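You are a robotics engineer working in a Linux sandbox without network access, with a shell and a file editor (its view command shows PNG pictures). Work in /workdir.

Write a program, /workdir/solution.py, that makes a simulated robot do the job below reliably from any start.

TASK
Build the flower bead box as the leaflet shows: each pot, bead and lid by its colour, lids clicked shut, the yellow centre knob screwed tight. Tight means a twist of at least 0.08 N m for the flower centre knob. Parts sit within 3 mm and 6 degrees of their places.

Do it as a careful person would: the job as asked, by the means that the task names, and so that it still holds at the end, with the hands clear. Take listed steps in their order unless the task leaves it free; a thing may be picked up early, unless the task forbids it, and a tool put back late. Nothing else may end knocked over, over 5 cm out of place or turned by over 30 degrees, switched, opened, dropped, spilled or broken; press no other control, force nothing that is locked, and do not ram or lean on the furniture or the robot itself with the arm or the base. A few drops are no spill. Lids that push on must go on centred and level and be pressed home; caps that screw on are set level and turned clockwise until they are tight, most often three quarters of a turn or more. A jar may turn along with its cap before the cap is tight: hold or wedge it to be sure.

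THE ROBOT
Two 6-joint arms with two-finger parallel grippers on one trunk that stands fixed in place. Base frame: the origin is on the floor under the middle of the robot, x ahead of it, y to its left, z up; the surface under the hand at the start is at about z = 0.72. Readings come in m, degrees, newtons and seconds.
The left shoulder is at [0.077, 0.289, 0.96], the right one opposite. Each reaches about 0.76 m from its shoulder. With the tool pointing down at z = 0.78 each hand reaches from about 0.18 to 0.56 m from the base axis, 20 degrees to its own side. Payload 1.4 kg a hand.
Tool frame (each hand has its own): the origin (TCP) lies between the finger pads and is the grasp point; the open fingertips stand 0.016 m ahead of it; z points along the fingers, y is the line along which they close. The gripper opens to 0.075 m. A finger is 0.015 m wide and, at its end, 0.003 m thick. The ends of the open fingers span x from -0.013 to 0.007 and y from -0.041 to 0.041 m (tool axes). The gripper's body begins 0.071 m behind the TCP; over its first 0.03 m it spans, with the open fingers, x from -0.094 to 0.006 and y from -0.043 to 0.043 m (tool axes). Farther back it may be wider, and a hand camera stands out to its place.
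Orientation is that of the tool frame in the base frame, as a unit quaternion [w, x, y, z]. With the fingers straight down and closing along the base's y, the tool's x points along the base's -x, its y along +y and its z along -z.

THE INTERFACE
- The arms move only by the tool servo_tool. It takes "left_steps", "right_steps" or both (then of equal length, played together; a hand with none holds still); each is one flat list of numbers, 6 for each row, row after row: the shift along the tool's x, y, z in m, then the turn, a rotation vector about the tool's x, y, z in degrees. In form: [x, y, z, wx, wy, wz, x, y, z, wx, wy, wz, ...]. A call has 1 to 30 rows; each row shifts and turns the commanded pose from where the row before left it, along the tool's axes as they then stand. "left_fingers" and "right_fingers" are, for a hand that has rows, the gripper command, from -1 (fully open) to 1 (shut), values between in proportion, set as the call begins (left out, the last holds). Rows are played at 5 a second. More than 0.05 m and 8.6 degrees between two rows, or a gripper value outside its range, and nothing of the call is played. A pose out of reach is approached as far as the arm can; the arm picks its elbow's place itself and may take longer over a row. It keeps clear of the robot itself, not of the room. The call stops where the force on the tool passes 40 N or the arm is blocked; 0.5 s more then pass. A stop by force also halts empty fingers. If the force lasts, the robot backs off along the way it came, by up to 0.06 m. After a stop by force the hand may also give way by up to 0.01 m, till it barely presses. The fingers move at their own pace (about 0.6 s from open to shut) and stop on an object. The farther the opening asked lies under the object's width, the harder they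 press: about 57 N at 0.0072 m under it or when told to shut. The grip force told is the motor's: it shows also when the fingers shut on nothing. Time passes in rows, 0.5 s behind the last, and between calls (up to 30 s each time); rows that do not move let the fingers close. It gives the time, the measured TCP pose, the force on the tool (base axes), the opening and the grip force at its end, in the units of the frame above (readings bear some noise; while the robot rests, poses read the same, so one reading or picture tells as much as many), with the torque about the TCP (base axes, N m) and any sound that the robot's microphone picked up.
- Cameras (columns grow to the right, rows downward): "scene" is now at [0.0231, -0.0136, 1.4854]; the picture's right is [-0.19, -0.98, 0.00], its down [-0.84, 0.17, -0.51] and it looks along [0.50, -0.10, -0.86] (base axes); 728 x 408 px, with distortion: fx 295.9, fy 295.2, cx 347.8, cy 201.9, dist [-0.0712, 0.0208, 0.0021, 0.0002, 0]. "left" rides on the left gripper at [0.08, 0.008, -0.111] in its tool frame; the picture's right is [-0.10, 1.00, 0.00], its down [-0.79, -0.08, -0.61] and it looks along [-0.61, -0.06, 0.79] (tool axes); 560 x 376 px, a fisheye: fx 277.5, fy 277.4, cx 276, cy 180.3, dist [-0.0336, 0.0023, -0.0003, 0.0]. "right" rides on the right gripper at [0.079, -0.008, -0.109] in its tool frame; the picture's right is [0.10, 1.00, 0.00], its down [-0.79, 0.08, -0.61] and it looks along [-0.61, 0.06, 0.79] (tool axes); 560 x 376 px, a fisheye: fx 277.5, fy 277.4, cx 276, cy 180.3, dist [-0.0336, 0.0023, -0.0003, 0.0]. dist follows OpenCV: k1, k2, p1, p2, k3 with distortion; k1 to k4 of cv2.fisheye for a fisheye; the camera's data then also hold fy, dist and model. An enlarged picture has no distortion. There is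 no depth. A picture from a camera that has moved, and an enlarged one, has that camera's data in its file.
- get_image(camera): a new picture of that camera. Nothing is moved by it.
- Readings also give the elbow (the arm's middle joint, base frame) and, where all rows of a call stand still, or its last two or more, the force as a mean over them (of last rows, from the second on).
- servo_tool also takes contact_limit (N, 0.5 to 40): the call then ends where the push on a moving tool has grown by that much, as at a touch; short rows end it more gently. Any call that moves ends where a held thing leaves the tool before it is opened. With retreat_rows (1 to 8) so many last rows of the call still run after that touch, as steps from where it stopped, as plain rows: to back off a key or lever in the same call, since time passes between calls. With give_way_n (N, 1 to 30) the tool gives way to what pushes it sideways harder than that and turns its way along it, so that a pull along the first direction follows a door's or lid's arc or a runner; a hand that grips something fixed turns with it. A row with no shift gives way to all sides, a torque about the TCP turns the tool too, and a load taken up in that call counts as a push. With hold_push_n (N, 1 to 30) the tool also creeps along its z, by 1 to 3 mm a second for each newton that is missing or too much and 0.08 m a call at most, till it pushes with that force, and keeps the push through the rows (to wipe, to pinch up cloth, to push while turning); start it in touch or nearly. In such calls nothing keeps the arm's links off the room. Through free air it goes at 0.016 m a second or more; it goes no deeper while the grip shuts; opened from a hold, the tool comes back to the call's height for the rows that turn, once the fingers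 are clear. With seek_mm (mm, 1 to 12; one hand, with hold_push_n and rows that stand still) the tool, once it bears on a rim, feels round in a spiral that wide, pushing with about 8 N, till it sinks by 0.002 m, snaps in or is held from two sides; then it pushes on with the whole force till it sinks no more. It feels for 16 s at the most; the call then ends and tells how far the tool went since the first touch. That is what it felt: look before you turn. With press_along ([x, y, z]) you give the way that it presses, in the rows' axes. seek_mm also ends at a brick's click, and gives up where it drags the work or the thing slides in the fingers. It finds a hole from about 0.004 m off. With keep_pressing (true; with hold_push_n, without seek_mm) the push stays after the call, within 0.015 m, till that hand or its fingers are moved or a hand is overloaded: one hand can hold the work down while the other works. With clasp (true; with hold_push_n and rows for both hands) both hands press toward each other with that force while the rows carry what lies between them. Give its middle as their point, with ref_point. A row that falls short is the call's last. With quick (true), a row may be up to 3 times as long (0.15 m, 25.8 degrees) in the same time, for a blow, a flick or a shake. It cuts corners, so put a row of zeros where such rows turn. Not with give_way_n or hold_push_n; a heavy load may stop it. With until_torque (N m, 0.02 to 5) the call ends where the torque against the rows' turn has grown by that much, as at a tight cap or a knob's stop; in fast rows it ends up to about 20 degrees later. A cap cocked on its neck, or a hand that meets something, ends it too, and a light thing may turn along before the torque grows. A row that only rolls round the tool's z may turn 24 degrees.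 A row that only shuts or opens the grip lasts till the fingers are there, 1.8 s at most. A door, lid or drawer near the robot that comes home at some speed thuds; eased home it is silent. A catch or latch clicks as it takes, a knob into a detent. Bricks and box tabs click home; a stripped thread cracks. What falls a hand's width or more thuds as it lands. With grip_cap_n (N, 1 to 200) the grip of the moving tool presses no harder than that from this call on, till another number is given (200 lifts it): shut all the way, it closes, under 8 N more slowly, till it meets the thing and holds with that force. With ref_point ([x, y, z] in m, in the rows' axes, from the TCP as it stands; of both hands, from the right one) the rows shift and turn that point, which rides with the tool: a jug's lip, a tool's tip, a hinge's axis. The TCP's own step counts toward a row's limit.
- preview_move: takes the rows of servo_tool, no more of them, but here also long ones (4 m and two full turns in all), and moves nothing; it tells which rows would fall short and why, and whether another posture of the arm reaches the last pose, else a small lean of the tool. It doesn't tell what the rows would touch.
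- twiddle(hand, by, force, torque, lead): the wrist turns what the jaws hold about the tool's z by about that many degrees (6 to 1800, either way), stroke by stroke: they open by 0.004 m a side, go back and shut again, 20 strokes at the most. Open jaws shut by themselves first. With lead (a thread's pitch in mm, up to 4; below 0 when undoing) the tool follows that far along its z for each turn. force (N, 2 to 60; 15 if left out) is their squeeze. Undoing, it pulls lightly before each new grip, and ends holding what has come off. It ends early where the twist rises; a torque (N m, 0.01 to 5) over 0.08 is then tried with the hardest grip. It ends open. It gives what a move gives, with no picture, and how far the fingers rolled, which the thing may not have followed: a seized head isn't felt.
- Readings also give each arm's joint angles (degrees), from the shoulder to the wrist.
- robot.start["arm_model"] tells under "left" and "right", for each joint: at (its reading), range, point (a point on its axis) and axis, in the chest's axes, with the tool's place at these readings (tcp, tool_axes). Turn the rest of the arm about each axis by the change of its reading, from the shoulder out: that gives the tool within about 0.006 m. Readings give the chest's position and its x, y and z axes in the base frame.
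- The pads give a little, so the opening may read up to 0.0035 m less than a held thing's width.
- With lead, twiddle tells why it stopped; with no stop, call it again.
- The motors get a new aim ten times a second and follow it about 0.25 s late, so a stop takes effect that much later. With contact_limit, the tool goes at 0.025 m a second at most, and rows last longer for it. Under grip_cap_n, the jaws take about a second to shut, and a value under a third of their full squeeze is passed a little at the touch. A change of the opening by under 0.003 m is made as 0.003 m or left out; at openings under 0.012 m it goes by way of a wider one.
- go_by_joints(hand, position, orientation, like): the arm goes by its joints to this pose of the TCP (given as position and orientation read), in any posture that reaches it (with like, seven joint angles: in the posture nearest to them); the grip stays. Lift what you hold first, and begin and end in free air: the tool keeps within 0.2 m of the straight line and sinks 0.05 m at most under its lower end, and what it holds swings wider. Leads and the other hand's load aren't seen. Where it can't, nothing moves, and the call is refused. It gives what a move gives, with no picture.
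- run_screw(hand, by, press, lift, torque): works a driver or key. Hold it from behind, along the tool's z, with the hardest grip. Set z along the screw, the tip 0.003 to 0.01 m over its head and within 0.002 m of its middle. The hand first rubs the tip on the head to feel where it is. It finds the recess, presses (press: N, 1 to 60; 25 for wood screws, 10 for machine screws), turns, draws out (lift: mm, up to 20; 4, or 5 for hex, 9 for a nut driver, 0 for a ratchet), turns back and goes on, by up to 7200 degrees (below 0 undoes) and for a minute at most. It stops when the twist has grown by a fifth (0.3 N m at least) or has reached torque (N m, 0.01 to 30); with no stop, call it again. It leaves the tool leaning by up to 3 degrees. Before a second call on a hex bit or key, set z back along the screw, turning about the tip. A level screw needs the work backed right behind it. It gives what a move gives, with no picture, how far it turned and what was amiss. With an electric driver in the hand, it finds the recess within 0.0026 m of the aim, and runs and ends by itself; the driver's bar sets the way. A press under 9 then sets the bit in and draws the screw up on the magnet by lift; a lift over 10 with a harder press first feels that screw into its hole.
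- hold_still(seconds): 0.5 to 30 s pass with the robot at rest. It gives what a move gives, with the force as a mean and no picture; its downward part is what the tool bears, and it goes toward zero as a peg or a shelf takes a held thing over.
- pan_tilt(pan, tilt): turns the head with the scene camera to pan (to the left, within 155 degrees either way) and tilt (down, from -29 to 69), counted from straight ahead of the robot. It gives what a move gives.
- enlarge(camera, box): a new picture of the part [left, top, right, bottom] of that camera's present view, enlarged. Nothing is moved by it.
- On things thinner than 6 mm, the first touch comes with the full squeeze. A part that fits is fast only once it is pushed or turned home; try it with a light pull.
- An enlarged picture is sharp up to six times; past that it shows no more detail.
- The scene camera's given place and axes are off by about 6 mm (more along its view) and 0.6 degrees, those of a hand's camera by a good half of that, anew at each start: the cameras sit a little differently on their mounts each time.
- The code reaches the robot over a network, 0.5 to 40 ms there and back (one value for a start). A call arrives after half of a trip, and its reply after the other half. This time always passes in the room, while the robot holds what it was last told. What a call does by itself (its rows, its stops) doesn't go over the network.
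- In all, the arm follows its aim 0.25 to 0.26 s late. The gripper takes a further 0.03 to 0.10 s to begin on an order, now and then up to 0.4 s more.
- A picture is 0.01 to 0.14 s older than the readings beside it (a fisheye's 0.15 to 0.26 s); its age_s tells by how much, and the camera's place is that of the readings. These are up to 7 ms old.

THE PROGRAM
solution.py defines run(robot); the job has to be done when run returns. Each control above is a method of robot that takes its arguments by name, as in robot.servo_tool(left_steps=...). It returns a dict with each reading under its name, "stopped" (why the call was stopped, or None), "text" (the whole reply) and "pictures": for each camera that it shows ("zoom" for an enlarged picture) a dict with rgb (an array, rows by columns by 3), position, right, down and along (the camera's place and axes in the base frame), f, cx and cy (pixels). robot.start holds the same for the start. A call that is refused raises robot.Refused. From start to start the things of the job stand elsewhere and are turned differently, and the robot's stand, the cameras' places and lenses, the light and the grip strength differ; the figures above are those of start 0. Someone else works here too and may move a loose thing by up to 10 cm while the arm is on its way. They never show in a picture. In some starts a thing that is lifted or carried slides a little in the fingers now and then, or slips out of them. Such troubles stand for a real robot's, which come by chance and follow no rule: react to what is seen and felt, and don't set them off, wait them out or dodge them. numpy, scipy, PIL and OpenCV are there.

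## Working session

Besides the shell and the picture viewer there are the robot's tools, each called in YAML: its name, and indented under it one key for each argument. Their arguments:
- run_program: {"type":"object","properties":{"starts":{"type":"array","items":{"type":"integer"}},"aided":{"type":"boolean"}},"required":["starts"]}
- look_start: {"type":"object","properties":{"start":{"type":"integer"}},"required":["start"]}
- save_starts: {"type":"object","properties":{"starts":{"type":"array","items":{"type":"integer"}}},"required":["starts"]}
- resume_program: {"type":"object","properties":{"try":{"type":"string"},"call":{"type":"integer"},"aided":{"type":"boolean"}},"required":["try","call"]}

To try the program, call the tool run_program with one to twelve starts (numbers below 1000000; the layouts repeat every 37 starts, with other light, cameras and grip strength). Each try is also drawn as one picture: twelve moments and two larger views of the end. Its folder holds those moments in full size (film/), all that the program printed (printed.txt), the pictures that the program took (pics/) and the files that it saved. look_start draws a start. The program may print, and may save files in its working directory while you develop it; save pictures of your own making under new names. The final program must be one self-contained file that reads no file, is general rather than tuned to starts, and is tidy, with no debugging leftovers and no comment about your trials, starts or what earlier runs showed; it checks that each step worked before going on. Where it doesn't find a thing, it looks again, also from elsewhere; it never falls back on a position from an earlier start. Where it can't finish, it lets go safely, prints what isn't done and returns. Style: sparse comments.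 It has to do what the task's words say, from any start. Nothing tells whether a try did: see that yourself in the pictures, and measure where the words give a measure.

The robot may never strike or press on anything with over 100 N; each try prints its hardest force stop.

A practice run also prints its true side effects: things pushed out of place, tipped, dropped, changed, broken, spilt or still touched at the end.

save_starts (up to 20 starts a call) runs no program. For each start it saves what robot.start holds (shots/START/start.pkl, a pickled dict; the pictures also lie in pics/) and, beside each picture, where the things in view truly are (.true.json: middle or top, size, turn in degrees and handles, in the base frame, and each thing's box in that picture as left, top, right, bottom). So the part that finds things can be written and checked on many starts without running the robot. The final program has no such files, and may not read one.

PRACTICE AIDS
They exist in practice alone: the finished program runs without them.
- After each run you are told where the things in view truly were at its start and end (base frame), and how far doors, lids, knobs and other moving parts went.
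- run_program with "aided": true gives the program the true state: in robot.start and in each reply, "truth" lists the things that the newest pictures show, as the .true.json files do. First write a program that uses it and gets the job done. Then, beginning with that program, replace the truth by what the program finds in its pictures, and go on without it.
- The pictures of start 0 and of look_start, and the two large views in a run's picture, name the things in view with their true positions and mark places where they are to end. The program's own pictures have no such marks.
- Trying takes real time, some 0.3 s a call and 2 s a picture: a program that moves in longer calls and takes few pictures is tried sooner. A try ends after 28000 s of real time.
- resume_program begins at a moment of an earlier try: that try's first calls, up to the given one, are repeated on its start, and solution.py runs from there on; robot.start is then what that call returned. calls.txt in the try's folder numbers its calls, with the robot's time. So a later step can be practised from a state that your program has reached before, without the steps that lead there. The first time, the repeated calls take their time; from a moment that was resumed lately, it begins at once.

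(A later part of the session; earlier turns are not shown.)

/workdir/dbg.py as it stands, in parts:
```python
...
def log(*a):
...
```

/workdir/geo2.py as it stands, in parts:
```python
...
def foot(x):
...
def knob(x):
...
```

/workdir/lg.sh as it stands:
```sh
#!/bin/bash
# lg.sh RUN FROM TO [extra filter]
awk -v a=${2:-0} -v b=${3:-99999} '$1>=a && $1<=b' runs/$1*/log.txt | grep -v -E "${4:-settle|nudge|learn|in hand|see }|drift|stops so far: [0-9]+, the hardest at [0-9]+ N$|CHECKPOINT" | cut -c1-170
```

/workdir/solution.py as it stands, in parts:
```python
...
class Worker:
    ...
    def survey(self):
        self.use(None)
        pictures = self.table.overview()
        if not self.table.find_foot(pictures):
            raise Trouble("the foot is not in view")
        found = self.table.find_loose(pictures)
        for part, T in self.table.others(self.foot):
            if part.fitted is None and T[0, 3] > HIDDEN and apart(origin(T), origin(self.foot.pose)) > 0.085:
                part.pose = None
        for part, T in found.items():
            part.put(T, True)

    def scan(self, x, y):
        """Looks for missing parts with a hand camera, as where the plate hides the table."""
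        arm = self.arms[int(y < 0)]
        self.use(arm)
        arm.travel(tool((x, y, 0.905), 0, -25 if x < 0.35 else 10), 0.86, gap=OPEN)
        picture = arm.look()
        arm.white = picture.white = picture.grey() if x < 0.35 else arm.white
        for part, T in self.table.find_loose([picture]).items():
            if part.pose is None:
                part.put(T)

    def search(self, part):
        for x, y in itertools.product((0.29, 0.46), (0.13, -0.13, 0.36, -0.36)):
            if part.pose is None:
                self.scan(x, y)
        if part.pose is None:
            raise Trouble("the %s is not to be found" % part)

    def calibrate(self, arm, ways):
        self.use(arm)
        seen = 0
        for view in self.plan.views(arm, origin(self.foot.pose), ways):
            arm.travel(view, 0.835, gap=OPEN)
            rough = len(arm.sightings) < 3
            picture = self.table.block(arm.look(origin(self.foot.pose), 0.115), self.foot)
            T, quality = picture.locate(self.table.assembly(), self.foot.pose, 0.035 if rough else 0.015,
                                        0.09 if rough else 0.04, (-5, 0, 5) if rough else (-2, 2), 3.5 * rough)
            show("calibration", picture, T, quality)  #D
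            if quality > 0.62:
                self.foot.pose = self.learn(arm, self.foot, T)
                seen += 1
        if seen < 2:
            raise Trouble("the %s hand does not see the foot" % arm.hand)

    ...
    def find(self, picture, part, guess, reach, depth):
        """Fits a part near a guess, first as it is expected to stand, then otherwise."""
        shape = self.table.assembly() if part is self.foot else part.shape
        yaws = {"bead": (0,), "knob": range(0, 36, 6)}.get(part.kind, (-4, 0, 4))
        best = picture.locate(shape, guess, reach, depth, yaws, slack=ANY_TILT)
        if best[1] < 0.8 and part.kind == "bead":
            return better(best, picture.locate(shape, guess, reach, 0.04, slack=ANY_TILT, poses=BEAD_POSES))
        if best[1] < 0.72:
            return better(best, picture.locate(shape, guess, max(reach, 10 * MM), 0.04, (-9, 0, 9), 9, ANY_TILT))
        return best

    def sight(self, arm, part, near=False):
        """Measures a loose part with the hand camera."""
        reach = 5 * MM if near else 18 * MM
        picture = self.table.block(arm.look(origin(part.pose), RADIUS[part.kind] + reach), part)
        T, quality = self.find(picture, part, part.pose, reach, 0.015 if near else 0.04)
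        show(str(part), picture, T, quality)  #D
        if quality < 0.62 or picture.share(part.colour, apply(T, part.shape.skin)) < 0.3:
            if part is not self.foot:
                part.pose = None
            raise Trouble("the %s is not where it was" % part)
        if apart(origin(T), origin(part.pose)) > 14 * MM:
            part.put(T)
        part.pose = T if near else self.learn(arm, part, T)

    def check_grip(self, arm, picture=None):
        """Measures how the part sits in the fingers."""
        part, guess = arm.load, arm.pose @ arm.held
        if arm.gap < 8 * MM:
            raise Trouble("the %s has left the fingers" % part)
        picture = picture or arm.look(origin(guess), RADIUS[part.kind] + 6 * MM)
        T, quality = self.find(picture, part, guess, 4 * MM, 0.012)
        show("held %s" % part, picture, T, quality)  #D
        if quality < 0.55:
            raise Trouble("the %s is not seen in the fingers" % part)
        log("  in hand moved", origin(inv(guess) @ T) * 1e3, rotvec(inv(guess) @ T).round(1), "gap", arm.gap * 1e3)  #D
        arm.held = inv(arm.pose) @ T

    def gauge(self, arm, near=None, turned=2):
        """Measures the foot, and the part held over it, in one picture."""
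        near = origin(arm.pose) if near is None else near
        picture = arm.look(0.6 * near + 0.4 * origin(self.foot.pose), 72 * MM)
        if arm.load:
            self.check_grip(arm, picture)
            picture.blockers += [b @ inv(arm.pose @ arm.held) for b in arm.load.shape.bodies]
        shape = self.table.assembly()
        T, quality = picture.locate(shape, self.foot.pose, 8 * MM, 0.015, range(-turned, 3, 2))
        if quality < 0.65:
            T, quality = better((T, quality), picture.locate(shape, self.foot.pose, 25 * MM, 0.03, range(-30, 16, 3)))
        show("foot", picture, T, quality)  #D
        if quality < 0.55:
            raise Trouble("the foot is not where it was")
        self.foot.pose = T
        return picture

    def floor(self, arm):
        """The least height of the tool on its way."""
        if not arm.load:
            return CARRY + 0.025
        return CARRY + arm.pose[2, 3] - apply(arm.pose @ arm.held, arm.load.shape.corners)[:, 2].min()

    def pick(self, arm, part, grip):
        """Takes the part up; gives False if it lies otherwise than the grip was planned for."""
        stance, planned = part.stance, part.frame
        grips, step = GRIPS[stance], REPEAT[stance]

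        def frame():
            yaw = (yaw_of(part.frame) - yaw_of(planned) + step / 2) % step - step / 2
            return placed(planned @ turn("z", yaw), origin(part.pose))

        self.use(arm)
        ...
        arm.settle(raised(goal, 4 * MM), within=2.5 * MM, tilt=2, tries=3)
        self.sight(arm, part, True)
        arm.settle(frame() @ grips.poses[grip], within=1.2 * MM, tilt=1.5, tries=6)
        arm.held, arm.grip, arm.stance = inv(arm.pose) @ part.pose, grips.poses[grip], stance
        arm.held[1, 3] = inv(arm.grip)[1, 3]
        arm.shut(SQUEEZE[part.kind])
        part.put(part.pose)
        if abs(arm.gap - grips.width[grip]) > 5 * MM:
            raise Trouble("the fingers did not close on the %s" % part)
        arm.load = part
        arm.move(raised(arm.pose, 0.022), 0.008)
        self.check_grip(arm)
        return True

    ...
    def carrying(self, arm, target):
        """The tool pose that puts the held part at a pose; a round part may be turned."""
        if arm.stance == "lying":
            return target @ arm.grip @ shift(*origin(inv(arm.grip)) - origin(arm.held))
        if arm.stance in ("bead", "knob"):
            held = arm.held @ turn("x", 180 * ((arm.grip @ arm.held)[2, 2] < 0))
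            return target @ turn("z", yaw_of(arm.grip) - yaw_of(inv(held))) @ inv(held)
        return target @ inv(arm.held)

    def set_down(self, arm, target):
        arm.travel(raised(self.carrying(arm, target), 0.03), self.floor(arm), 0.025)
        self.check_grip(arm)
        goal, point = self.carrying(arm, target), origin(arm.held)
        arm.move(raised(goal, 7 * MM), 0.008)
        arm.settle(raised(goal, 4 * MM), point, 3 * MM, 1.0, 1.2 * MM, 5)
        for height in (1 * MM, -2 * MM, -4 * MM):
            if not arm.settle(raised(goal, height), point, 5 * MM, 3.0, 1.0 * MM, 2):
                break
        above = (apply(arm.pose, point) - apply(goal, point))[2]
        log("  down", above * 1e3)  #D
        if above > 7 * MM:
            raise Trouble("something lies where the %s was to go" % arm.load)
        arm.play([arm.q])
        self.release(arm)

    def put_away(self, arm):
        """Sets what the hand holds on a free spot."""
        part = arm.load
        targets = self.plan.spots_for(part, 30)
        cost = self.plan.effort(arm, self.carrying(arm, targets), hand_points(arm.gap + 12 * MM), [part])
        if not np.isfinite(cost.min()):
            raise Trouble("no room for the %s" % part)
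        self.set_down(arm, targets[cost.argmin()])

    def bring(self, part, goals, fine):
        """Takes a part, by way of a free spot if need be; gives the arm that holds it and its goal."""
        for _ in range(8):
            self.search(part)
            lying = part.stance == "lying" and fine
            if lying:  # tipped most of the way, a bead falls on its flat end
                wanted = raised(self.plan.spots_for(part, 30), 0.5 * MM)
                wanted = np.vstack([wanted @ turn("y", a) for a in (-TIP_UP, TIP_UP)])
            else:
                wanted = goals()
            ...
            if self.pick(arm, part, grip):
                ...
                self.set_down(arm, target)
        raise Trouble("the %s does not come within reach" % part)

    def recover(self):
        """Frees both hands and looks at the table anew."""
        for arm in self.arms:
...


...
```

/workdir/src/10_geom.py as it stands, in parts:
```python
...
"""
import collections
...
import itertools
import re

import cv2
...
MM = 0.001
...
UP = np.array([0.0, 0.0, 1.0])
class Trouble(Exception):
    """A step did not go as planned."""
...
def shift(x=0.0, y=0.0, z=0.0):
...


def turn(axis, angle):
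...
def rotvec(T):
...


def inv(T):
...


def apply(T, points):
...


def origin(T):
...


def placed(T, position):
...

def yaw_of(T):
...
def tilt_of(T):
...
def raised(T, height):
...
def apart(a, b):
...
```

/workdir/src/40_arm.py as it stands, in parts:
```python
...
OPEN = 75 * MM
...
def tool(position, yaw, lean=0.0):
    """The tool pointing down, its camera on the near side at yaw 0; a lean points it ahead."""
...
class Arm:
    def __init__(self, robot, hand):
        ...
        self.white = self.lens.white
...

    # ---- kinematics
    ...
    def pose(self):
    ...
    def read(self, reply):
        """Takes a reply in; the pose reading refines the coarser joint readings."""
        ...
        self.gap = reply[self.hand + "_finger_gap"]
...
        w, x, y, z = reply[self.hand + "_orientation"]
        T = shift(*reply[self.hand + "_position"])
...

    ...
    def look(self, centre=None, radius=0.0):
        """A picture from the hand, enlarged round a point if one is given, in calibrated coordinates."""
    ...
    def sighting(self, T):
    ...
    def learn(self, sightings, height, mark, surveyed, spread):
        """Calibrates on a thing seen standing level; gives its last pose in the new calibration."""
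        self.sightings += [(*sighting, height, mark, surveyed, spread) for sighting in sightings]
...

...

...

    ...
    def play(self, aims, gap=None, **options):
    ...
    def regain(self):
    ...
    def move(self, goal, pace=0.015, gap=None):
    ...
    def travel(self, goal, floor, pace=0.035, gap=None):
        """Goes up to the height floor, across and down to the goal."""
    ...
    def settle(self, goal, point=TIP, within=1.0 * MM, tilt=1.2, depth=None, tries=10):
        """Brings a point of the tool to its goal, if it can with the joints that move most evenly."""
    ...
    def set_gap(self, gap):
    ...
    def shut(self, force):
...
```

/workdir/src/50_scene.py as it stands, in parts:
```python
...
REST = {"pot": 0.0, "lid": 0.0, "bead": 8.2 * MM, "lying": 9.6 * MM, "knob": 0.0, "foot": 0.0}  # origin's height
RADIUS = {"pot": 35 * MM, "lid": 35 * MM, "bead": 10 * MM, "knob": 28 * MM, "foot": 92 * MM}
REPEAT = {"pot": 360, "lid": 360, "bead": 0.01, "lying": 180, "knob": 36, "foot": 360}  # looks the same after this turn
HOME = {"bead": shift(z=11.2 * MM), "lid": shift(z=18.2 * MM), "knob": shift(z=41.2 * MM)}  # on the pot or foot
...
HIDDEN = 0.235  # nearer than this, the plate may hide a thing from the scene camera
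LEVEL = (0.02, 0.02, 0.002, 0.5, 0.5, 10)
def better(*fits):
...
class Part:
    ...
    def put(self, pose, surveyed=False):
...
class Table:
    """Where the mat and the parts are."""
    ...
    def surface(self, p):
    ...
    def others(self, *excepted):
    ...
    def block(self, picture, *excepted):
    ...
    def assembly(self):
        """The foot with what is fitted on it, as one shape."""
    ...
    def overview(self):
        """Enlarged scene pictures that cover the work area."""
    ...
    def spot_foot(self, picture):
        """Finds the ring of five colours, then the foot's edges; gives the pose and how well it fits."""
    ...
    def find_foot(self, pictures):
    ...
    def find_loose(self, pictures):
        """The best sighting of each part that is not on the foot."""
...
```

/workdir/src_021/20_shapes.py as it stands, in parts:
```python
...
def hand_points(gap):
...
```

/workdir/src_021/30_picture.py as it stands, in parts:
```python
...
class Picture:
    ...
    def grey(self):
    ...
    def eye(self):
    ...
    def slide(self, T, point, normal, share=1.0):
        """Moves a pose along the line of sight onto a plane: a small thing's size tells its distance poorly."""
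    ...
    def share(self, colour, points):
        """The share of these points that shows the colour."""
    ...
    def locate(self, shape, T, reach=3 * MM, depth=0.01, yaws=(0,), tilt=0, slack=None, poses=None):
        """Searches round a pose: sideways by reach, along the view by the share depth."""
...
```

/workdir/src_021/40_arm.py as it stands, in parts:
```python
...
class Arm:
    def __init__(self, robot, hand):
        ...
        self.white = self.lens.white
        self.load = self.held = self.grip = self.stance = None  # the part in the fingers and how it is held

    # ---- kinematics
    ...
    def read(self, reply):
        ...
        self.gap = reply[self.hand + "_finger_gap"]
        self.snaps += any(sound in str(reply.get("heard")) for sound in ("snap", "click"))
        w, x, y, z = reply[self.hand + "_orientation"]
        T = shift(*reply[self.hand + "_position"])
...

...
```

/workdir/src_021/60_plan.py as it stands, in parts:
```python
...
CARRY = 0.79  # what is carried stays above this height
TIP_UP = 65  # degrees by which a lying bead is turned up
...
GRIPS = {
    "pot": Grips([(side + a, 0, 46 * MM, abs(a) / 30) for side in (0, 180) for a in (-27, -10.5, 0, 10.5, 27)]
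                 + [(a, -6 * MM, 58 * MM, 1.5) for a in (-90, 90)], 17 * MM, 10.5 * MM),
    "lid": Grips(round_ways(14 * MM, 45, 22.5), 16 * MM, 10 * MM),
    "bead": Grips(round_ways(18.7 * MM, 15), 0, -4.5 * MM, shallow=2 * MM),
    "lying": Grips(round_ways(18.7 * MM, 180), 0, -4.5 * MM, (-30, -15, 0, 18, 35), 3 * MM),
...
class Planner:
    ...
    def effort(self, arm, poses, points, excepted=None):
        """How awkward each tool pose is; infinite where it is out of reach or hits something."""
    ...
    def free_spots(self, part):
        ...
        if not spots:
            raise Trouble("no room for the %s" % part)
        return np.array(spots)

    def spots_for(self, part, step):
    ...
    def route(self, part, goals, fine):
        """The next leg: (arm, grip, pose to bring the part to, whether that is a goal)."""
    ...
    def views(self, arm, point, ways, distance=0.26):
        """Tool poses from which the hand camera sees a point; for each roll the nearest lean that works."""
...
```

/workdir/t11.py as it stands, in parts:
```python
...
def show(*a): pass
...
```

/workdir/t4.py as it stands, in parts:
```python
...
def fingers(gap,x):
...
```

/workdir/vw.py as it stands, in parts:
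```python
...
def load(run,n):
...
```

```bash
cd /workdir && ./lg.sh 021_start15 120 200 "settle|nudge|learn" | cut -c1-150 | head -40; ./lg.sh 021_start0 295 370 "settle|nudge|learn" | cut -c1-150
```

```text
123   see pink foot p24 q 0.888 [515.7  22.1 725.8] yaw -0.6 tilt 0.2
130   see pink foot p25 q 0.898 [516.9  24.1 726.3] yaw -1.0 tilt 0.2
138   see held pink foot p26 q 0.916 [511.8  27.6 729.2] yaw -1.1 tilt 1.3
138   in hand moved [0.1245 0.3117 0.1354] [-0.  -0.1  0. ] gap 23.0
141    REPLY stopped in row 7 (left hand): the held thing left the tool; the commanded pose is now the measured one
141 TROUBLE stopped in row 7 (left hand): the held thing left the tool; the commanded pose is now the measured one
148   see foot p31 q 0.897 [500.6  33.1 723.8] yaw -0.3 tilt 0.5
148   see red pot p27 q 0.5 [ 441.7 -193.   726.1] yaw 29.3 tilt 0.0
148   see red lid p27 q 0.971 [ 450.4 -200.1  725.8] yaw 15.4 tilt 0.0
148   see purple pot p27 q 0.562 [ 440.7 -278.2  725.7] yaw -11.2 tilt 0.0
148   see purple lid p27 q 0.932 [ 450.3 -285.1  725.9] yaw -17.4 tilt 0.1
148   see yellow knob p27 q 0.81 [ 430.6 -403.2  726.4] yaw 19.3 tilt 0.1
148   see red pot p28 q 0.583 [ 443.2 -193.9  725.9] yaw 55.0 tilt 0.0
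148   see red lid p28 q 0.939 [ 450.4 -200.2  725.8] yaw 15.1 tilt 0.0
148   see orange pot p29 q 1.0 [435.8 285.9 725.6] yaw -78.8 tilt 0.1
148   see red pot p30 q 0.527 [ 440.3 -196.2  726. ] yaw 20.9 tilt 0.0
148   see red lid p30 q 0.942 [ 450.2 -200.1  725.9] yaw 15.2 tilt 0.0
148   see purple pot p30 q 0.549 [ 442.  -281.8  725.9] yaw 1.8 tilt 0.0
148   see purple lid p30 q 0.961 [ 450.3 -285.1  725.8] yaw -17.5 tilt 0.1
148   see blue pot p30 q 0.543 [ 527.7 -210.1  725.8] yaw 32.3 tilt 0.0
148   see blue lid p30 q 0.883 [ 539.5 -214.9  725.9] yaw 24.8 tilt 0.0
148   see teal pot p30 q 0.599 [ 530.  -127.2  726.1] yaw -8.8 tilt 0.1
148   see teal lid p30 q 0.951 [ 539.7 -130.1  725.8] yaw -7.2 tilt 0.0
148   see orange pot p30 q 0.538 [ 523.2 -303.1  725.6] yaw -34.7 tilt 0.1
148   see orange lid p30 q 0.951 [ 534.4 -309.6  726.1] yaw -34.3 tilt 0.0
148   see yellow knob p30 q 0.81 [ 430.3 -403.1  726.5] yaw 18.5 tilt 0.1
148   see blue pot p31 q 1.0 [539.3 179.  725.1] yaw 20.0 tilt 0.1
148   see teal pot p31 q 0.523 [ 527.3 -124.9  726. ] yaw 3.2 tilt 0.0
148   see teal lid p31 q 0.942 [ 539.8 -130.2  725.7] yaw -8.3 tilt 0.1
148   see red pot p32 q 1.0 [518.2 268.5 725.4] yaw 131.6 tilt 0.1
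148   see purple pot p32 q 0.995 [516.2 349.3 725.3] yaw -157.7 tilt 0.2
148   see blue pot p32 q 0.995 [539.2 178.9 725.1] yaw 19.9 tilt 0.1
148   see teal pot p32 q 0.968 [501.4 435.1 725.2] yaw -133.7 tilt 0.2
148   see orange pot p32 q 0.995 [435.7 285.8 725.6] yaw -78.8 tilt 0.1
148 route pink foot 2.883 left grip 330.0 24.0 [0.303 0.    0.72 ] -72.0 True
155   see pink foot p33 q 0.893 [501.5  32.6 725.9] yaw -1.3 tilt 0.2
161   see pink foot p34 q 0.913 [500.6  32.3 726. ] yaw -1.3 tilt 0.1
167   see held pink foot p35 q 0.907 [495.9  36.  728.4] yaw -1.3 tilt 1.0
167   in hand moved [-0.1662 -0.1883  0.0364] [-0.1 -0.2 -0.1] gap 23.3
172   see held pink foot p36 q 0.881 [298.7  12.  740.9] yaw -71.2 tilt 2.7
302   see held blue pot p52 q 0.665 [249.8  34.6 732.7] yaw 144.4 tilt 0.5
302   in hand moved [ 0.6318  0.0772 -0.1984] [ 0.  -0.5 -0.2] gap 45.0
302   see foot p52 q 0.804 [298.   -0.3 720.5] yaw 0.6 tilt 0.5
302   sunk [ 0.5796 -0.4936  0.6784] by arm [0.6053 0.3491 1.062 ]
306   see foot p53 q 0.65 [298.   -0.3 720.5] yaw 0.6 tilt 0.6
306   see fitted blue pot p53 q 0.902 [250.4  34.1 732.1] yaw 144.6 tilt 0.6
306 FITTED blue pot 0.902 [-0.2  -0.54 -0.09] [-0.2  0.1 -0. ]
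306 STEP the purple bead real 487 cpu 43
306 route purple bead 2.913 left grip 15.0 0.0 [0.3162 0.0557 0.743 ] -107.256 True
319   see purple bead p54 q 0.615 [390.5 104.  728.2] yaw -79.5 tilt 90.4
319 TROUBLE the purple bead is not where it was
328   see foot p56 q 0.892 [299.5  -0.9 724.9] yaw 0.9 tilt 0.3
328   see red pot p55 q 0.511 [ 445.4 -306.5  725.9] yaw 23.5 tilt 0.0
328   see red lid p55 q 0.951 [ 455.  -313.5  726.3] yaw 15.8 tilt 0.1
328   see purple pot p55 q 0.569 [ 445.5 -390.8  726. ] yaw -19.6 tilt 0.0
328   see purple lid p55 q 0.981 [ 454.9 -399.6  726.5] yaw -18.9 tilt 0.1
328   see yellow knob p55 q 0.804 [ 459.3 -485.5  726.5] yaw 19.2 tilt 0.1
328   see red pot p56 q 0.532 [ 445.5 -306.7  726. ] yaw 13.8 tilt 0.0
328   see red lid p56 q 0.981 [ 455.1 -313.5  726.3] yaw 15.7 tilt 0.1
328   see teal pot p57 q 1.0 [424.5 292.5 726.8] yaw 126.1 tilt 0.1
328   see red pot p58 q 0.543 [ 445.2 -306.6  726. ] yaw 13.7 tilt 0.0
328   see red lid p58 q 0.932 [ 454.9 -313.5  726.3] yaw 15.9 tilt 0.1
328   see purple pot p58 q 0.582 [ 445.1 -390.6  726.1] yaw -20.4 tilt 0.1
328   see purple lid p58 q 0.913 [ 455.  -399.7  726.3] yaw -18.5 tilt 0.1
328   see blue pot p58 q 0.521 [ 533.5 -321.2  726. ] yaw 24.0 tilt 0.1
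328   see blue lid p58 q 0.893 [ 545.8 -328.7  726.2] yaw 20.6 tilt 0.1
328   see teal pot p58 q 0.609 [ 534.1 -237.2  725.8] yaw -9.8 tilt 0.0
328   see teal lid p58 q 0.981 [ 545.3 -242.5  726.4] yaw -9.6 tilt 0.1
328   see orange pot p58 q 0.462 [ 530.4 -415.9  725.7] yaw -45.5 tilt 0.1
328   see orange lid p58 q 0.942 [ 540.6 -424.8  726.4] yaw -33.9 tilt 0.1
328   see yellow knob p58 q 0.849 [ 459.6 -485.4  726.5] yaw 17.7 tilt 0.1
328   see teal pot p59 q 0.584 [ 534.1 -237.2  725.8] yaw -9.8 tilt 0.0
328   see teal lid p59 q 1.0 [ 545.3 -242.4  726.5] yaw -9.3 tilt 0.2
328   see red pot p60 q 0.995 [544.  156.3 726.8] yaw -15.3 tilt 0.1
328   see teal pot p60 q 0.995 [424.3 292.4 727. ] yaw 126.0 tilt 0.1
328   see orange pot p60 q 1.0 [453.4 196.7 727.1] yaw -30.2 tilt 0.1
328 route purple bead 2.912 left grip 0.0 0.0 [0.3171 0.0553 0.747 ] -121.941 True
334   see purple bead p61 q 0.731 [389.  104.5 731.7] yaw -97.7 tilt 88.0
334 route purple bead 9.178 left grip 0.0 35.0 [0.4    0.405  0.7301] 120.0 True
339   see purple bead p62 q 0.918 [391.4 101.6 725.6] yaw 152.8 tilt 90.3
339 route purple bead 9.196 left grip 0.0 35.0 [0.4    0.405  0.7301] 120.0 True
344   see purple bead p63 q 0.958 [392.1 102.9 727.8] yaw 167.6 tilt 90.9
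348   see purple bead p64 q 0.917 [391.1 102.7 727.6] yaw 168.4 tilt 91.1
349    REPLY stops so far: 1, the hardest at 40 N | stopped in row 3 (left hand): the force on the tool passed its limit at 40 N (the readings are fro
349 TROUBLE stopped in row 3 (left hand): the force on the tool passed its limit at 40 N (the readings are from after the stop); the commanded pose is
359   see foot p66 q 0.887 [299.5  -1.  724.8] yaw 0.9 tilt 0.3
359   see red pot p65 q 0.532 [ 445.5 -306.7  725.9] yaw 14.0 tilt 0.0
359   see red lid p65 q 0.971 [ 455.  -313.5  726.3] yaw 15.6 tilt 0.1
359   see purple pot p65 q 0.548 [ 445.7 -391.   725.8] yaw -19.5 tilt 0.0
359   see purple lid p65 q 0.951 [ 455.1 -399.7  726.4] yaw -18.5 tilt 0.1
359   see yellow knob p65 q 0.828 [ 459.3 -485.6  726.4] yaw 18.9 tilt 0.0
359   see red pot p66 q 0.521 [ 445.5 -306.7  725.9] yaw 11.7 tilt 0.0
359   see red lid p66 q 0.971 [ 455.1 -313.6  726.3] yaw 15.5 tilt 0.1
359   see teal pot p67 q 1.0 [424.5 292.6 726.8] yaw 126.0 tilt 0.1
359   see red pot p68 q 0.596 [ 445.3 -306.5  726. ] yaw 14.5 tilt 0.0
359   see red lid p68 q 0.922 [ 455.  -313.5  726.3] yaw 15.9 tilt 0.1
359   see purple pot p68 q 0.612 [ 445.2 -390.7  726. ] yaw -20.1 tilt 0.1
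359   see purple lid p68 q 0.942 [ 454.9 -399.6  726.4] yaw -18.5 tilt 0.1
359   see blue pot p68 q 0.527 [ 534.  -321.3  726. ] yaw 23.9 tilt 0.1
359   see blue lid p68 q 0.874 [ 545.8 -328.8  726.2] yaw 20.8 tilt 0.1
359   see teal pot p68 q 0.635 [ 534.1 -237.2  725.8] yaw -9.6 tilt 0.0
359   see teal lid p68 q 0.981 [ 545.4 -242.4  726.4] yaw -9.2 tilt 0.1
359   see orange pot p68 q 0.513 [ 529.3 -415.3  726. ] yaw -33.5 tilt 0.1
359   see orange lid p68 q 0.932 [ 540.5 -424.6  726.4] yaw -33.9 tilt 0.1
359   see yellow knob p68 q 0.854 [ 459.5 -485.3  726.5] yaw 18.0 tilt 0.1
359   see teal pot p69 q 0.569 [ 534.2 -237.2  725.8] yaw -9.8 tilt 0.0
359   see teal lid p69 q 0.99 [ 545.5 -242.5  726.4] yaw -9.2 tilt 0.1
359   see red pot p70 q 1.0 [544.  156.3 726.8] yaw -15.3 tilt 0.1
359   see teal pot p70 q 1.0 [424.3 292.4 726.9] yaw 126.0 tilt 0.1
359   see orange pot p70 q 0.995 [453.4 196.7 727.1] yaw -30.2 tilt 0.1
359 route purple bead 2.912 left grip 15.0 0.0 [0.3172 0.0553 0.7469] -31.946 True
365   see purple bead p71 q 0.615 [390.6 103.7 728.1] yaw -79.6 tilt 89.7
365 TROUBLE the purple bead is not where it was
```

```bash
cd /workdir && cp -r src src_021 && cat > src/70_job.py <<'EOF'
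# ---------------------------------------------------------------- looking and handling

SQUEEZE = {"pot": 25, "lid": 200, "bead": 20, "knob": 20, "foot": 45}
SPREAD = {"foot": 1.0, "pot": 2.0, "lid": 3.0, "knob": 3.0}  # how roughly a sighting calibrates
YAWS = {"bead": (0,), "knob": range(0, 36, 6)}
ANY_TILT = (0.02, 0.02, 0.02, 20, 20, 20)
BEAD_POSES = [np.eye(4)] + [turn("z", a) @ turn("y", b) for b in (30, 60, 90) for a in range(0, 360 if b < 90 else 180, 12)]


class Worker:
    def __init__(self, robot):
        self.robot = robot
        self.arms = [Arm(robot, "left"), Arm(robot, "right")]
        self.table = Table(robot)
        self.plan = Planner(self.table, self.arms)
        self.foot = self.table.foot

    def park(self, arm):
        spot = tool((0.26, 0.49 * arm.side, 0.97), 43 * arm.side)
        if np.linalg.norm(origin(arm.pose) - origin(spot)) > 0.04:
            arm.travel(spot, 0.86)

    def use(self, arm):
        for other in self.arms:
            if other is not arm:
                self.park(other)

    def survey(self):
        self.use(None)
        pictures = self.table.overview()
        if not self.table.find_foot(pictures):
            raise Trouble("the foot is not in view")
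        found = self.table.find_loose(pictures)
        for part, T in self.table.others(self.foot):
            if part.fitted is None and T[0, 3] > HIDDEN and apart(origin(T), origin(self.foot.pose)) > 0.085:
                part.pose = None
        for part, T in found.items():
            part.put(T, True)

    def scan(self, x, y):
        """Looks for missing parts with a hand camera, as where the plate hides the table."""
        arm = self.arms[int(y < 0)]
        self.use(arm)
        arm.travel(tool((x, y, 0.905), 0, -25 if x < 0.35 else 10), 0.86, gap=OPEN)
        picture = arm.look()
        arm.white = picture.white = picture.grey() if x < 0.35 else arm.white
        for part, T in self.table.find_loose([picture]).items():
            if part.pose is None:
                part.put(T)

    def search(self, part):
        for x, y in itertools.product((0.29, 0.46), (0.13, -0.13, 0.36, -0.36)):
            if part.pose is None:
                self.scan(x, y)
        if part.pose is None:
            raise Trouble("the %s is not to be found" % part)

    def calibrate(self, arm, ways):
        """Views the foot from several sides. The views count only if it stood still meanwhile."""
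        self.use(arm)
        before, seen = self.foot.pose, []
        for view in self.plan.views(arm, origin(before), ways):
            arm.travel(view, 0.835, gap=OPEN)
            picture = self.table.block(arm.look(origin(before), 0.125), self.foot)
            T, quality = self.table.spot_foot(picture)
            show("calibration", picture, np.eye(4) if T is None else T, quality)  #D
            if quality > 0.7:
                seen.append(arm.sighting(T))
        self.survey()
        if apart(origin(before), origin(self.foot.pose)) > 4 * MM or abs(yaw_of(inv(before) @ self.foot.pose)) > 3:
            raise Trouble("the foot has moved")
        if len(seen) < 2:
            raise Trouble("the %s hand does not see the foot" % arm.hand)
        arm.learn(seen, self.foot.pose[2, 3], self.foot.mark, self.foot.surveyed, SPREAD["foot"])

    def find(self, picture, part, guess, reach, depth, sure=0.8):
        """Fits a part near a guess, first as it is expected to stand, then otherwise."""
        shape = self.table.assembly() if part is self.foot else part.shape
        best = picture.locate(shape, guess, reach, depth, YAWS.get(part.kind, (-4, 0, 4)), slack=ANY_TILT)
        if best[1] < sure and part.kind == "bead":
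            return better(best, picture.locate(shape, guess, reach, 0.04, slack=ANY_TILT, poses=BEAD_POSES))
        if best[1] < min(sure, 0.72):
            return better(best, picture.locate(shape, guess, max(reach, 10 * MM), 0.04, (-9, 0, 9), 9, ANY_TILT))
        return best

    def sight(self, arm, part, near=False):
        """Measures a loose part with the hand camera."""
        reach = 5 * MM if near else 18 * MM
        picture = self.table.block(arm.look(origin(part.pose), RADIUS[part.kind] + reach), part)
        T, quality = self.find(picture, part, part.pose, reach, 0.015 if near else 0.04)
        show(str(part), picture, T, quality)  #D
        if quality < 0.62 or picture.share(part.colour, apply(T, part.shape.skin)) < 0.3:
            if part is not self.foot:
                part.pose = None
            raise Trouble("the %s is not where it was" % part)
        if apart(origin(T), origin(part.pose)) > 14 * MM:
            part.put(T)
        part.pose, height = T, float(self.table.surface(origin(T)))
        if part.kind == "bead":
            part.pose = picture.slide(T, UP * (height + REST[part.stance]), UP, 0.7)
            log("  slid", origin(part.pose) * 1e3)  #D
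        elif not near and abs(T[2, 3] - height) < 6 * MM and tilt_of(T) < 5:
            part.pose = arm.learn([arm.sighting(T)], height, part.mark, part.surveyed, SPREAD[part.kind])

    def check_grip(self, arm, picture=None):
        """Measures how the part sits in the fingers."""
        part, guess = arm.load, arm.pose @ arm.held
        if arm.gap < arm.width / 2:
            raise Trouble("the %s has left the fingers" % part)
        picture = picture or arm.look(origin(guess), RADIUS[part.kind] + 6 * MM)
        T, quality = self.find(picture, part, guess, 4 * MM, 0.012, 0.5 if part.kind == "bead" else 0.8)
        show("held %s" % part, picture, T, quality)  #D
        if quality < 0.5:
            raise Trouble("the %s is not seen in the fingers" % part)
        if part.kind == "bead":
            T = picture.slide(T, origin(guess), np.cross(arm.pose[:3, 1], UP))
        log("  in hand moved", origin(inv(arm.pose) @ T) * 1e3 - origin(arm.held) * 1e3, rotvec(inv(guess) @ T).round(1), "gap", arm.gap * 1e3)  #D
        arm.held = inv(arm.pose) @ T
        if arm.stance != "lying" and abs((arm.grip @ arm.held)[2, 2]) < np.cos(np.radians(22)):
            raise Trouble("the %s has turned in the fingers" % part)

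    def gauge(self, arm, near=None):
        """Measures the foot, and the part held over it, in one picture."""
        near = origin(arm.pose) if near is None else near
        picture = arm.look(0.6 * near + 0.4 * origin(self.foot.pose), 72 * MM)
        if arm.load:
            self.check_grip(arm, picture)
            picture.blockers += [b @ inv(arm.pose @ arm.held) for b in arm.load.shape.bodies]
        shape = self.table.assembly()
        T, quality = picture.locate(shape, self.foot.pose, 8 * MM, 0.015, (-2, 0, 2))
        if quality < 0.65:
            yaws = range(-15, 16, 3) if self.table.knob.fitted is None else range(-60, 12, 3)
            T, quality = better((T, quality), picture.locate(shape, self.foot.pose, 20 * MM, 0.03, yaws))
        show("foot", picture, T, quality)  #D
        if quality < 0.55:
            raise Trouble("the foot is not where it was")
        self.foot.pose = T
        return picture

    def floor(self, arm):
        """The least height of the tool on its way."""
        if not arm.load:
            return CARRY + 0.025
        hang = arm.pose[2, 3] - apply(arm.pose @ arm.held, arm.load.shape.corners)[:, 2].min()
        return CARRY + hang + 0.025 * (arm.load is self.foot)

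    def pick(self, arm, part, grip):
        """Takes the part up; gives False if it lies otherwise than the grip was planned for."""
        stance, planned = part.stance, part.frame
        grips, step = GRIPS[stance], REPEAT[stance]
        spare = grips.spare[grip]

        def frame():
            yaw = (yaw_of(part.frame) - yaw_of(planned) + step / 2) % step - step / 2
            return placed(planned @ turn("z", yaw), origin(part.pose))

        self.use(arm)
        arm.travel(raised(planned @ grips.poses[grip], 0.05), self.floor(arm), gap=max(grips.gap[grip], 40 * MM))
        self.sight(arm, part)
        if part.stance != stance or apart(origin(frame()), origin(planned)) > 0.015 \
                or abs(yaw_of(inv(planned) @ frame())) > 20:
            return False
        goal = frame() @ grips.poses[grip]
        arm.move(raised(goal, 0.028), gap=grips.gap[grip])
        arm.settle(raised(goal, 0.028), within=spare / 6, tilt=2, depth=3 * MM, tries=4)
        arm.move(raised(goal, 6 * MM), 0.01)
        arm.settle(raised(goal, 4 * MM), within=spare / 7, tilt=2, depth=2.5 * MM, tries=3)
        self.sight(arm, part, True)
        if part.stance != stance:
            return False
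        arm.settle(frame() @ grips.poses[grip], within=1.2 * MM, tilt=1.5, tries=6)
        arm.held, arm.grip, arm.stance, arm.spare = inv(arm.pose) @ part.pose, grips.poses[grip], stance, spare
        arm.held[1, 3] = inv(arm.grip)[1, 3]
        arm.shut(SQUEEZE[part.kind])
        part.put(part.pose)
        if abs(arm.gap - grips.width[grip]) > 5 * MM:
            raise Trouble("the fingers did not close on the %s" % part)
        arm.load, arm.width = part, arm.gap
        arm.move(raised(arm.pose, 0.045 if part is self.foot else 0.022), 0.008)
        self.check_grip(arm)
        return True

    def release(self, arm, by=12 * MM):
        arm.load.put(arm.pose @ arm.held)
        arm.load = None
        arm.set_gap(arm.gap + min(by, arm.spare))
        arm.move(raised(arm.pose, 0.04), 0.01)

    def carrying(self, arm, target):
        """The tool pose that puts the held part at a pose; a round part may be turned."""
        if arm.stance == "lying":
            return target @ arm.grip @ shift(*origin(inv(arm.grip)) - origin(arm.held))
        if arm.stance in ("bead", "knob"):
            held = arm.held @ turn("x", 180 * ((arm.grip @ arm.held)[2, 2] < 0))
            return target @ turn("z", yaw_of(arm.grip) - yaw_of(inv(held))) @ inv(held)
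        return target @ inv(arm.held)

    def set_down(self, arm, target, sure=True):
        """Lowers the held part until it stands and lets go. Unless sure of the grip, it goes by feel."""
        arm.travel(raised(self.carrying(arm, target), 0.03), self.floor(arm), 0.025)
        if sure:
            self.check_grip(arm)
        goal, point = self.carrying(arm, target), origin(arm.held)
        for height in [7] if sure else [20, 13, 7]:
            arm.move(raised(goal, height * MM), 0.008)
        arm.settle(raised(goal, 4 * MM), point, 3 * MM, 1.0, 1.2 * MM, 5 if sure else 2)
        for height in (1 * MM, -2 * MM, -4 * MM):
            if not arm.settle(raised(goal, height), point, 5 * MM, 3.0, 1.0 * MM, 2):
                break
        above = (apply(arm.pose, point) - apply(goal, point))[2]
        log("  down", above * 1e3)  #D
        if sure and above > 7 * MM:
            raise Trouble("something lies where the %s was to go" % arm.load)
        arm.play([arm.q])
        self.release(arm)

    def put_away(self, arm):
        """Sets what the hand holds on a free spot."""
        part = arm.load
        if abs((arm.grip @ arm.held)[2, 2]) < np.cos(np.radians(15)):
            arm.held = placed(inv(arm.grip), origin(arm.held))
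        targets = self.plan.spots_for(part, 30)
        cost = self.plan.effort(arm, self.carrying(arm, targets), hand_points(arm.gap + arm.spare), [part])
        if not np.isfinite(cost.min()):
            raise Trouble("no room for the %s" % part)
        self.set_down(arm, targets[cost.argmin()], False)

    def bring(self, part, goals, fine):
        """Takes a part, by way of a free spot if need be; gives the arm that holds it and its goal."""
        for _ in range(8):
            self.search(part)
            lying = part.stance == "lying" and fine
            if lying:  # tipped most of the way, a bead falls on its flat end
                wanted = raised(self.plan.spots_for(part, 30), 0.5 * MM)
                wanted = np.vstack([wanted @ turn("y", a) for a in (-TIP_UP, TIP_UP)])
            else:
                wanted = goals()
            arm, grip, target, final = self.plan.route(part, wanted, fine and not lying)
            if self.pick(arm, part, grip):
                if final and not lying:
                    return arm, target
                self.set_down(arm, target)
        raise Trouble("the %s does not come within reach" % part)

    def look_below(self, arm, part, guess):
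        """Looks for a part that has left the fingers where it would have landed."""
        part.put(guess)
        over_foot = apart(origin(guess), origin(self.foot.pose)) < RADIUS["foot"]
        drop = guess[2, 3] - self.table.surface(origin(guess)) - REST[part.stance] - over_foot * PERCH[part.kind]
        guess = raised(guess, -max(drop, 0))
        picture = arm.look(origin(guess), RADIUS[part.kind] + 0.03)
        T, quality = self.find(picture, part, guess, 25 * MM, 0.08)
        show("lost %s" % part, picture, T, quality)  #D
        part.pose = T if quality > 0.6 else None

    def recover(self):
        """Frees both hands and looks at the table anew."""
        reply = self.robot.hold_still(seconds=1.5)
        for arm in self.arms:
            arm.read(reply)
        for arm in self.arms:
            lost = arm.load if arm.load and arm.gap < arm.width / 2 else None
            if lost:
                arm.load, guess = None, arm.pose @ arm.held
            if not arm.load and arm.pose[2, 3] < CARRY + 0.02:
                arm.set_gap(arm.gap + 5 * MM)
            arm.regain()
            if arm.pose[2, 3] < CARRY + 0.02:
                arm.move(raised(arm.pose, 0.035), 0.01)
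            if lost and lost is not self.foot:
                arm.set_gap(OPEN)
                self.look_below(arm, lost, guess)
            if arm.load:
                self.put_away(arm)
        self.survey()
EOF
python3 - <<'EOF'
import re
p='/workdir/src/40_arm.py'; s=open(p).read()
s=s.replace('''        self.snaps += any(sound in str(reply.get("heard")) for sound in ("snap", "click"))
''','''        self.snaps += bool(re.search(r"heard:.*(snap|click)", reply["text"]))
''')
s=s.replace('''        self.load = self.held = self.grip = self.stance = None  # the part in the fingers and how it is held
''','''        self.load = None  # the part in the fingers, and how it is held:
        self.held = self.grip = self.stance = self.width = self.spare = None
''')
open(p,'w').write(s)
p='/workdir/src/10_geom.py'; s=open(p).read()
s=s.replace('import itertools\n','import collections\nimport functools\nimport itertools\nimport re\n')
open(p,'w').write(s)
p='/workdir/src/50_scene.py'; s=open(p).read()
s=s.replace('''HIDDEN = 0.235''','''PERCH = {"pot": 14 * MM, "bead": 20 * MM, "lid": 32 * MM, "knob": 45 * MM}  # about how high it lands on the foot
HIDDEN = 0.235''')
open(p,'w').write(s)
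EOF
grep -n '"text"' src/*.py; python3 -c "
import pickle,glob
d=pickle.load(open(sorted(glob.glob('/workdir/shots/*/start.pkl'))[0],'rb')); print([k for k in d]); print(repr(d.get('text'))[:300])"; grep -h heard runs/021_start9/log.txt | sort | uniq -c | head
```

```text
src/40_arm.py:90:        self.snaps += bool(re.search(r"heard:.*(snap|click)", reply["text"]))
src/40_arm.py:188:            if "out of reach" in self.reply["text"] and (not self.anchor() or i + 30 < len(rows)):
src/80_steps.py:112:                if "snap" in arm.reply["text"] or "click" in arm.reply["text"]:
['stopped', 'text', 'time_s', 'left_position', 'left_orientation', 'left_wrist_force', 'left_moment', 'left_finger_gap', 'left_grip_force', 'left_joint angles', 'left_elbow', 'right_position', 'right_orientation', 'right_wrist_force', 'right_moment', 'right_finger_gap', 'right_grip_force', 'right_joint angles', 'right_elbow', 'chest position', 'chest axes', 'head pan, tilt', 'pictures', 'arm_model']
'time_s: 0.0\nleft_position: [0.3162, 0.1001, 0.9621]\nleft_orientation: [-0.003, 0.009, 1.0, -0.006]\nleft_wrist_force: [-0.5, 0.1, 0.4]\nleft_moment: [-0.03, -0.03, 0.0]\nleft_finger_gap: 0.075\nleft_grip_force: 0.1\nleft_joint angles: [33.4, 19.6, 0.0, 85.6, 74.7, 89.2, 32.4]\nleft_elbow: [0.1511
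      1 646    REPLY heard: snap
      1 709    REPLY heard: snap
```

```bash
cd /workdir && ls -la src && grep -n "PERCH\|import \|snaps" src/*.py | head -30
```

```text
total 104
drwxr-xr-x 2 agent agent  4096 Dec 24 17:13 .
drwxr-xr-x 9 agent agent  4096 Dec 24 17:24 ..
-rw-r--r-- 1 agent agent  2899 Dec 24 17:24 10_geom.py
-rw-r--r-- 1 agent agent  6214 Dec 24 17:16 20_shapes.py
-rw-r--r-- 1 agent agent 10795 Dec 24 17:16 30_picture.py
-rw-r--r-- 1 agent agent 16189 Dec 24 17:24 40_arm.py
-rw-r--r-- 1 agent agent  9547 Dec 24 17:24 50_scene.py
-rw-r--r-- 1 agent agent  8791 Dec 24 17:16 60_plan.py
-rw-r--r-- 1 agent agent 13758 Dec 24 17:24 70_job.py
-rw-r--r-- 1 agent agent 13418 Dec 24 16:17 80_steps.py
src/10_geom.py:6:import collections
src/10_geom.py:7:import functools
src/10_geom.py:8:import itertools
src/10_geom.py:9:import re
src/10_geom.py:11:import cv2
src/10_geom.py:12:import numpy as np
src/10_geom.py:13:from scipy.optimize import least_squares
src/10_geom.py:14:from scipy.spatial import ConvexHull
src/10_geom.py:15:from scipy.spatial.transform import Rotation
src/40_arm.py:36:        self.snaps = 0
src/40_arm.py:90:        self.snaps += bool(re.search(r"heard:.*(snap|click)", reply["text"]))
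src/50_scene.py:7:PERCH = {"pot": 14 * MM, "bead": 20 * MM, "lid": 32 * MM, "knob": 45 * MM}  # about how high it lands on the foot
src/70_job.py:249:        drop = guess[2, 3] - self.table.surface(origin(guess)) - REST[part.stance] - over_foot * PERCH[part.kind]
src/80_steps.py:107:        """Pushes the held lid down, harder and harder, until it snaps in."""
```

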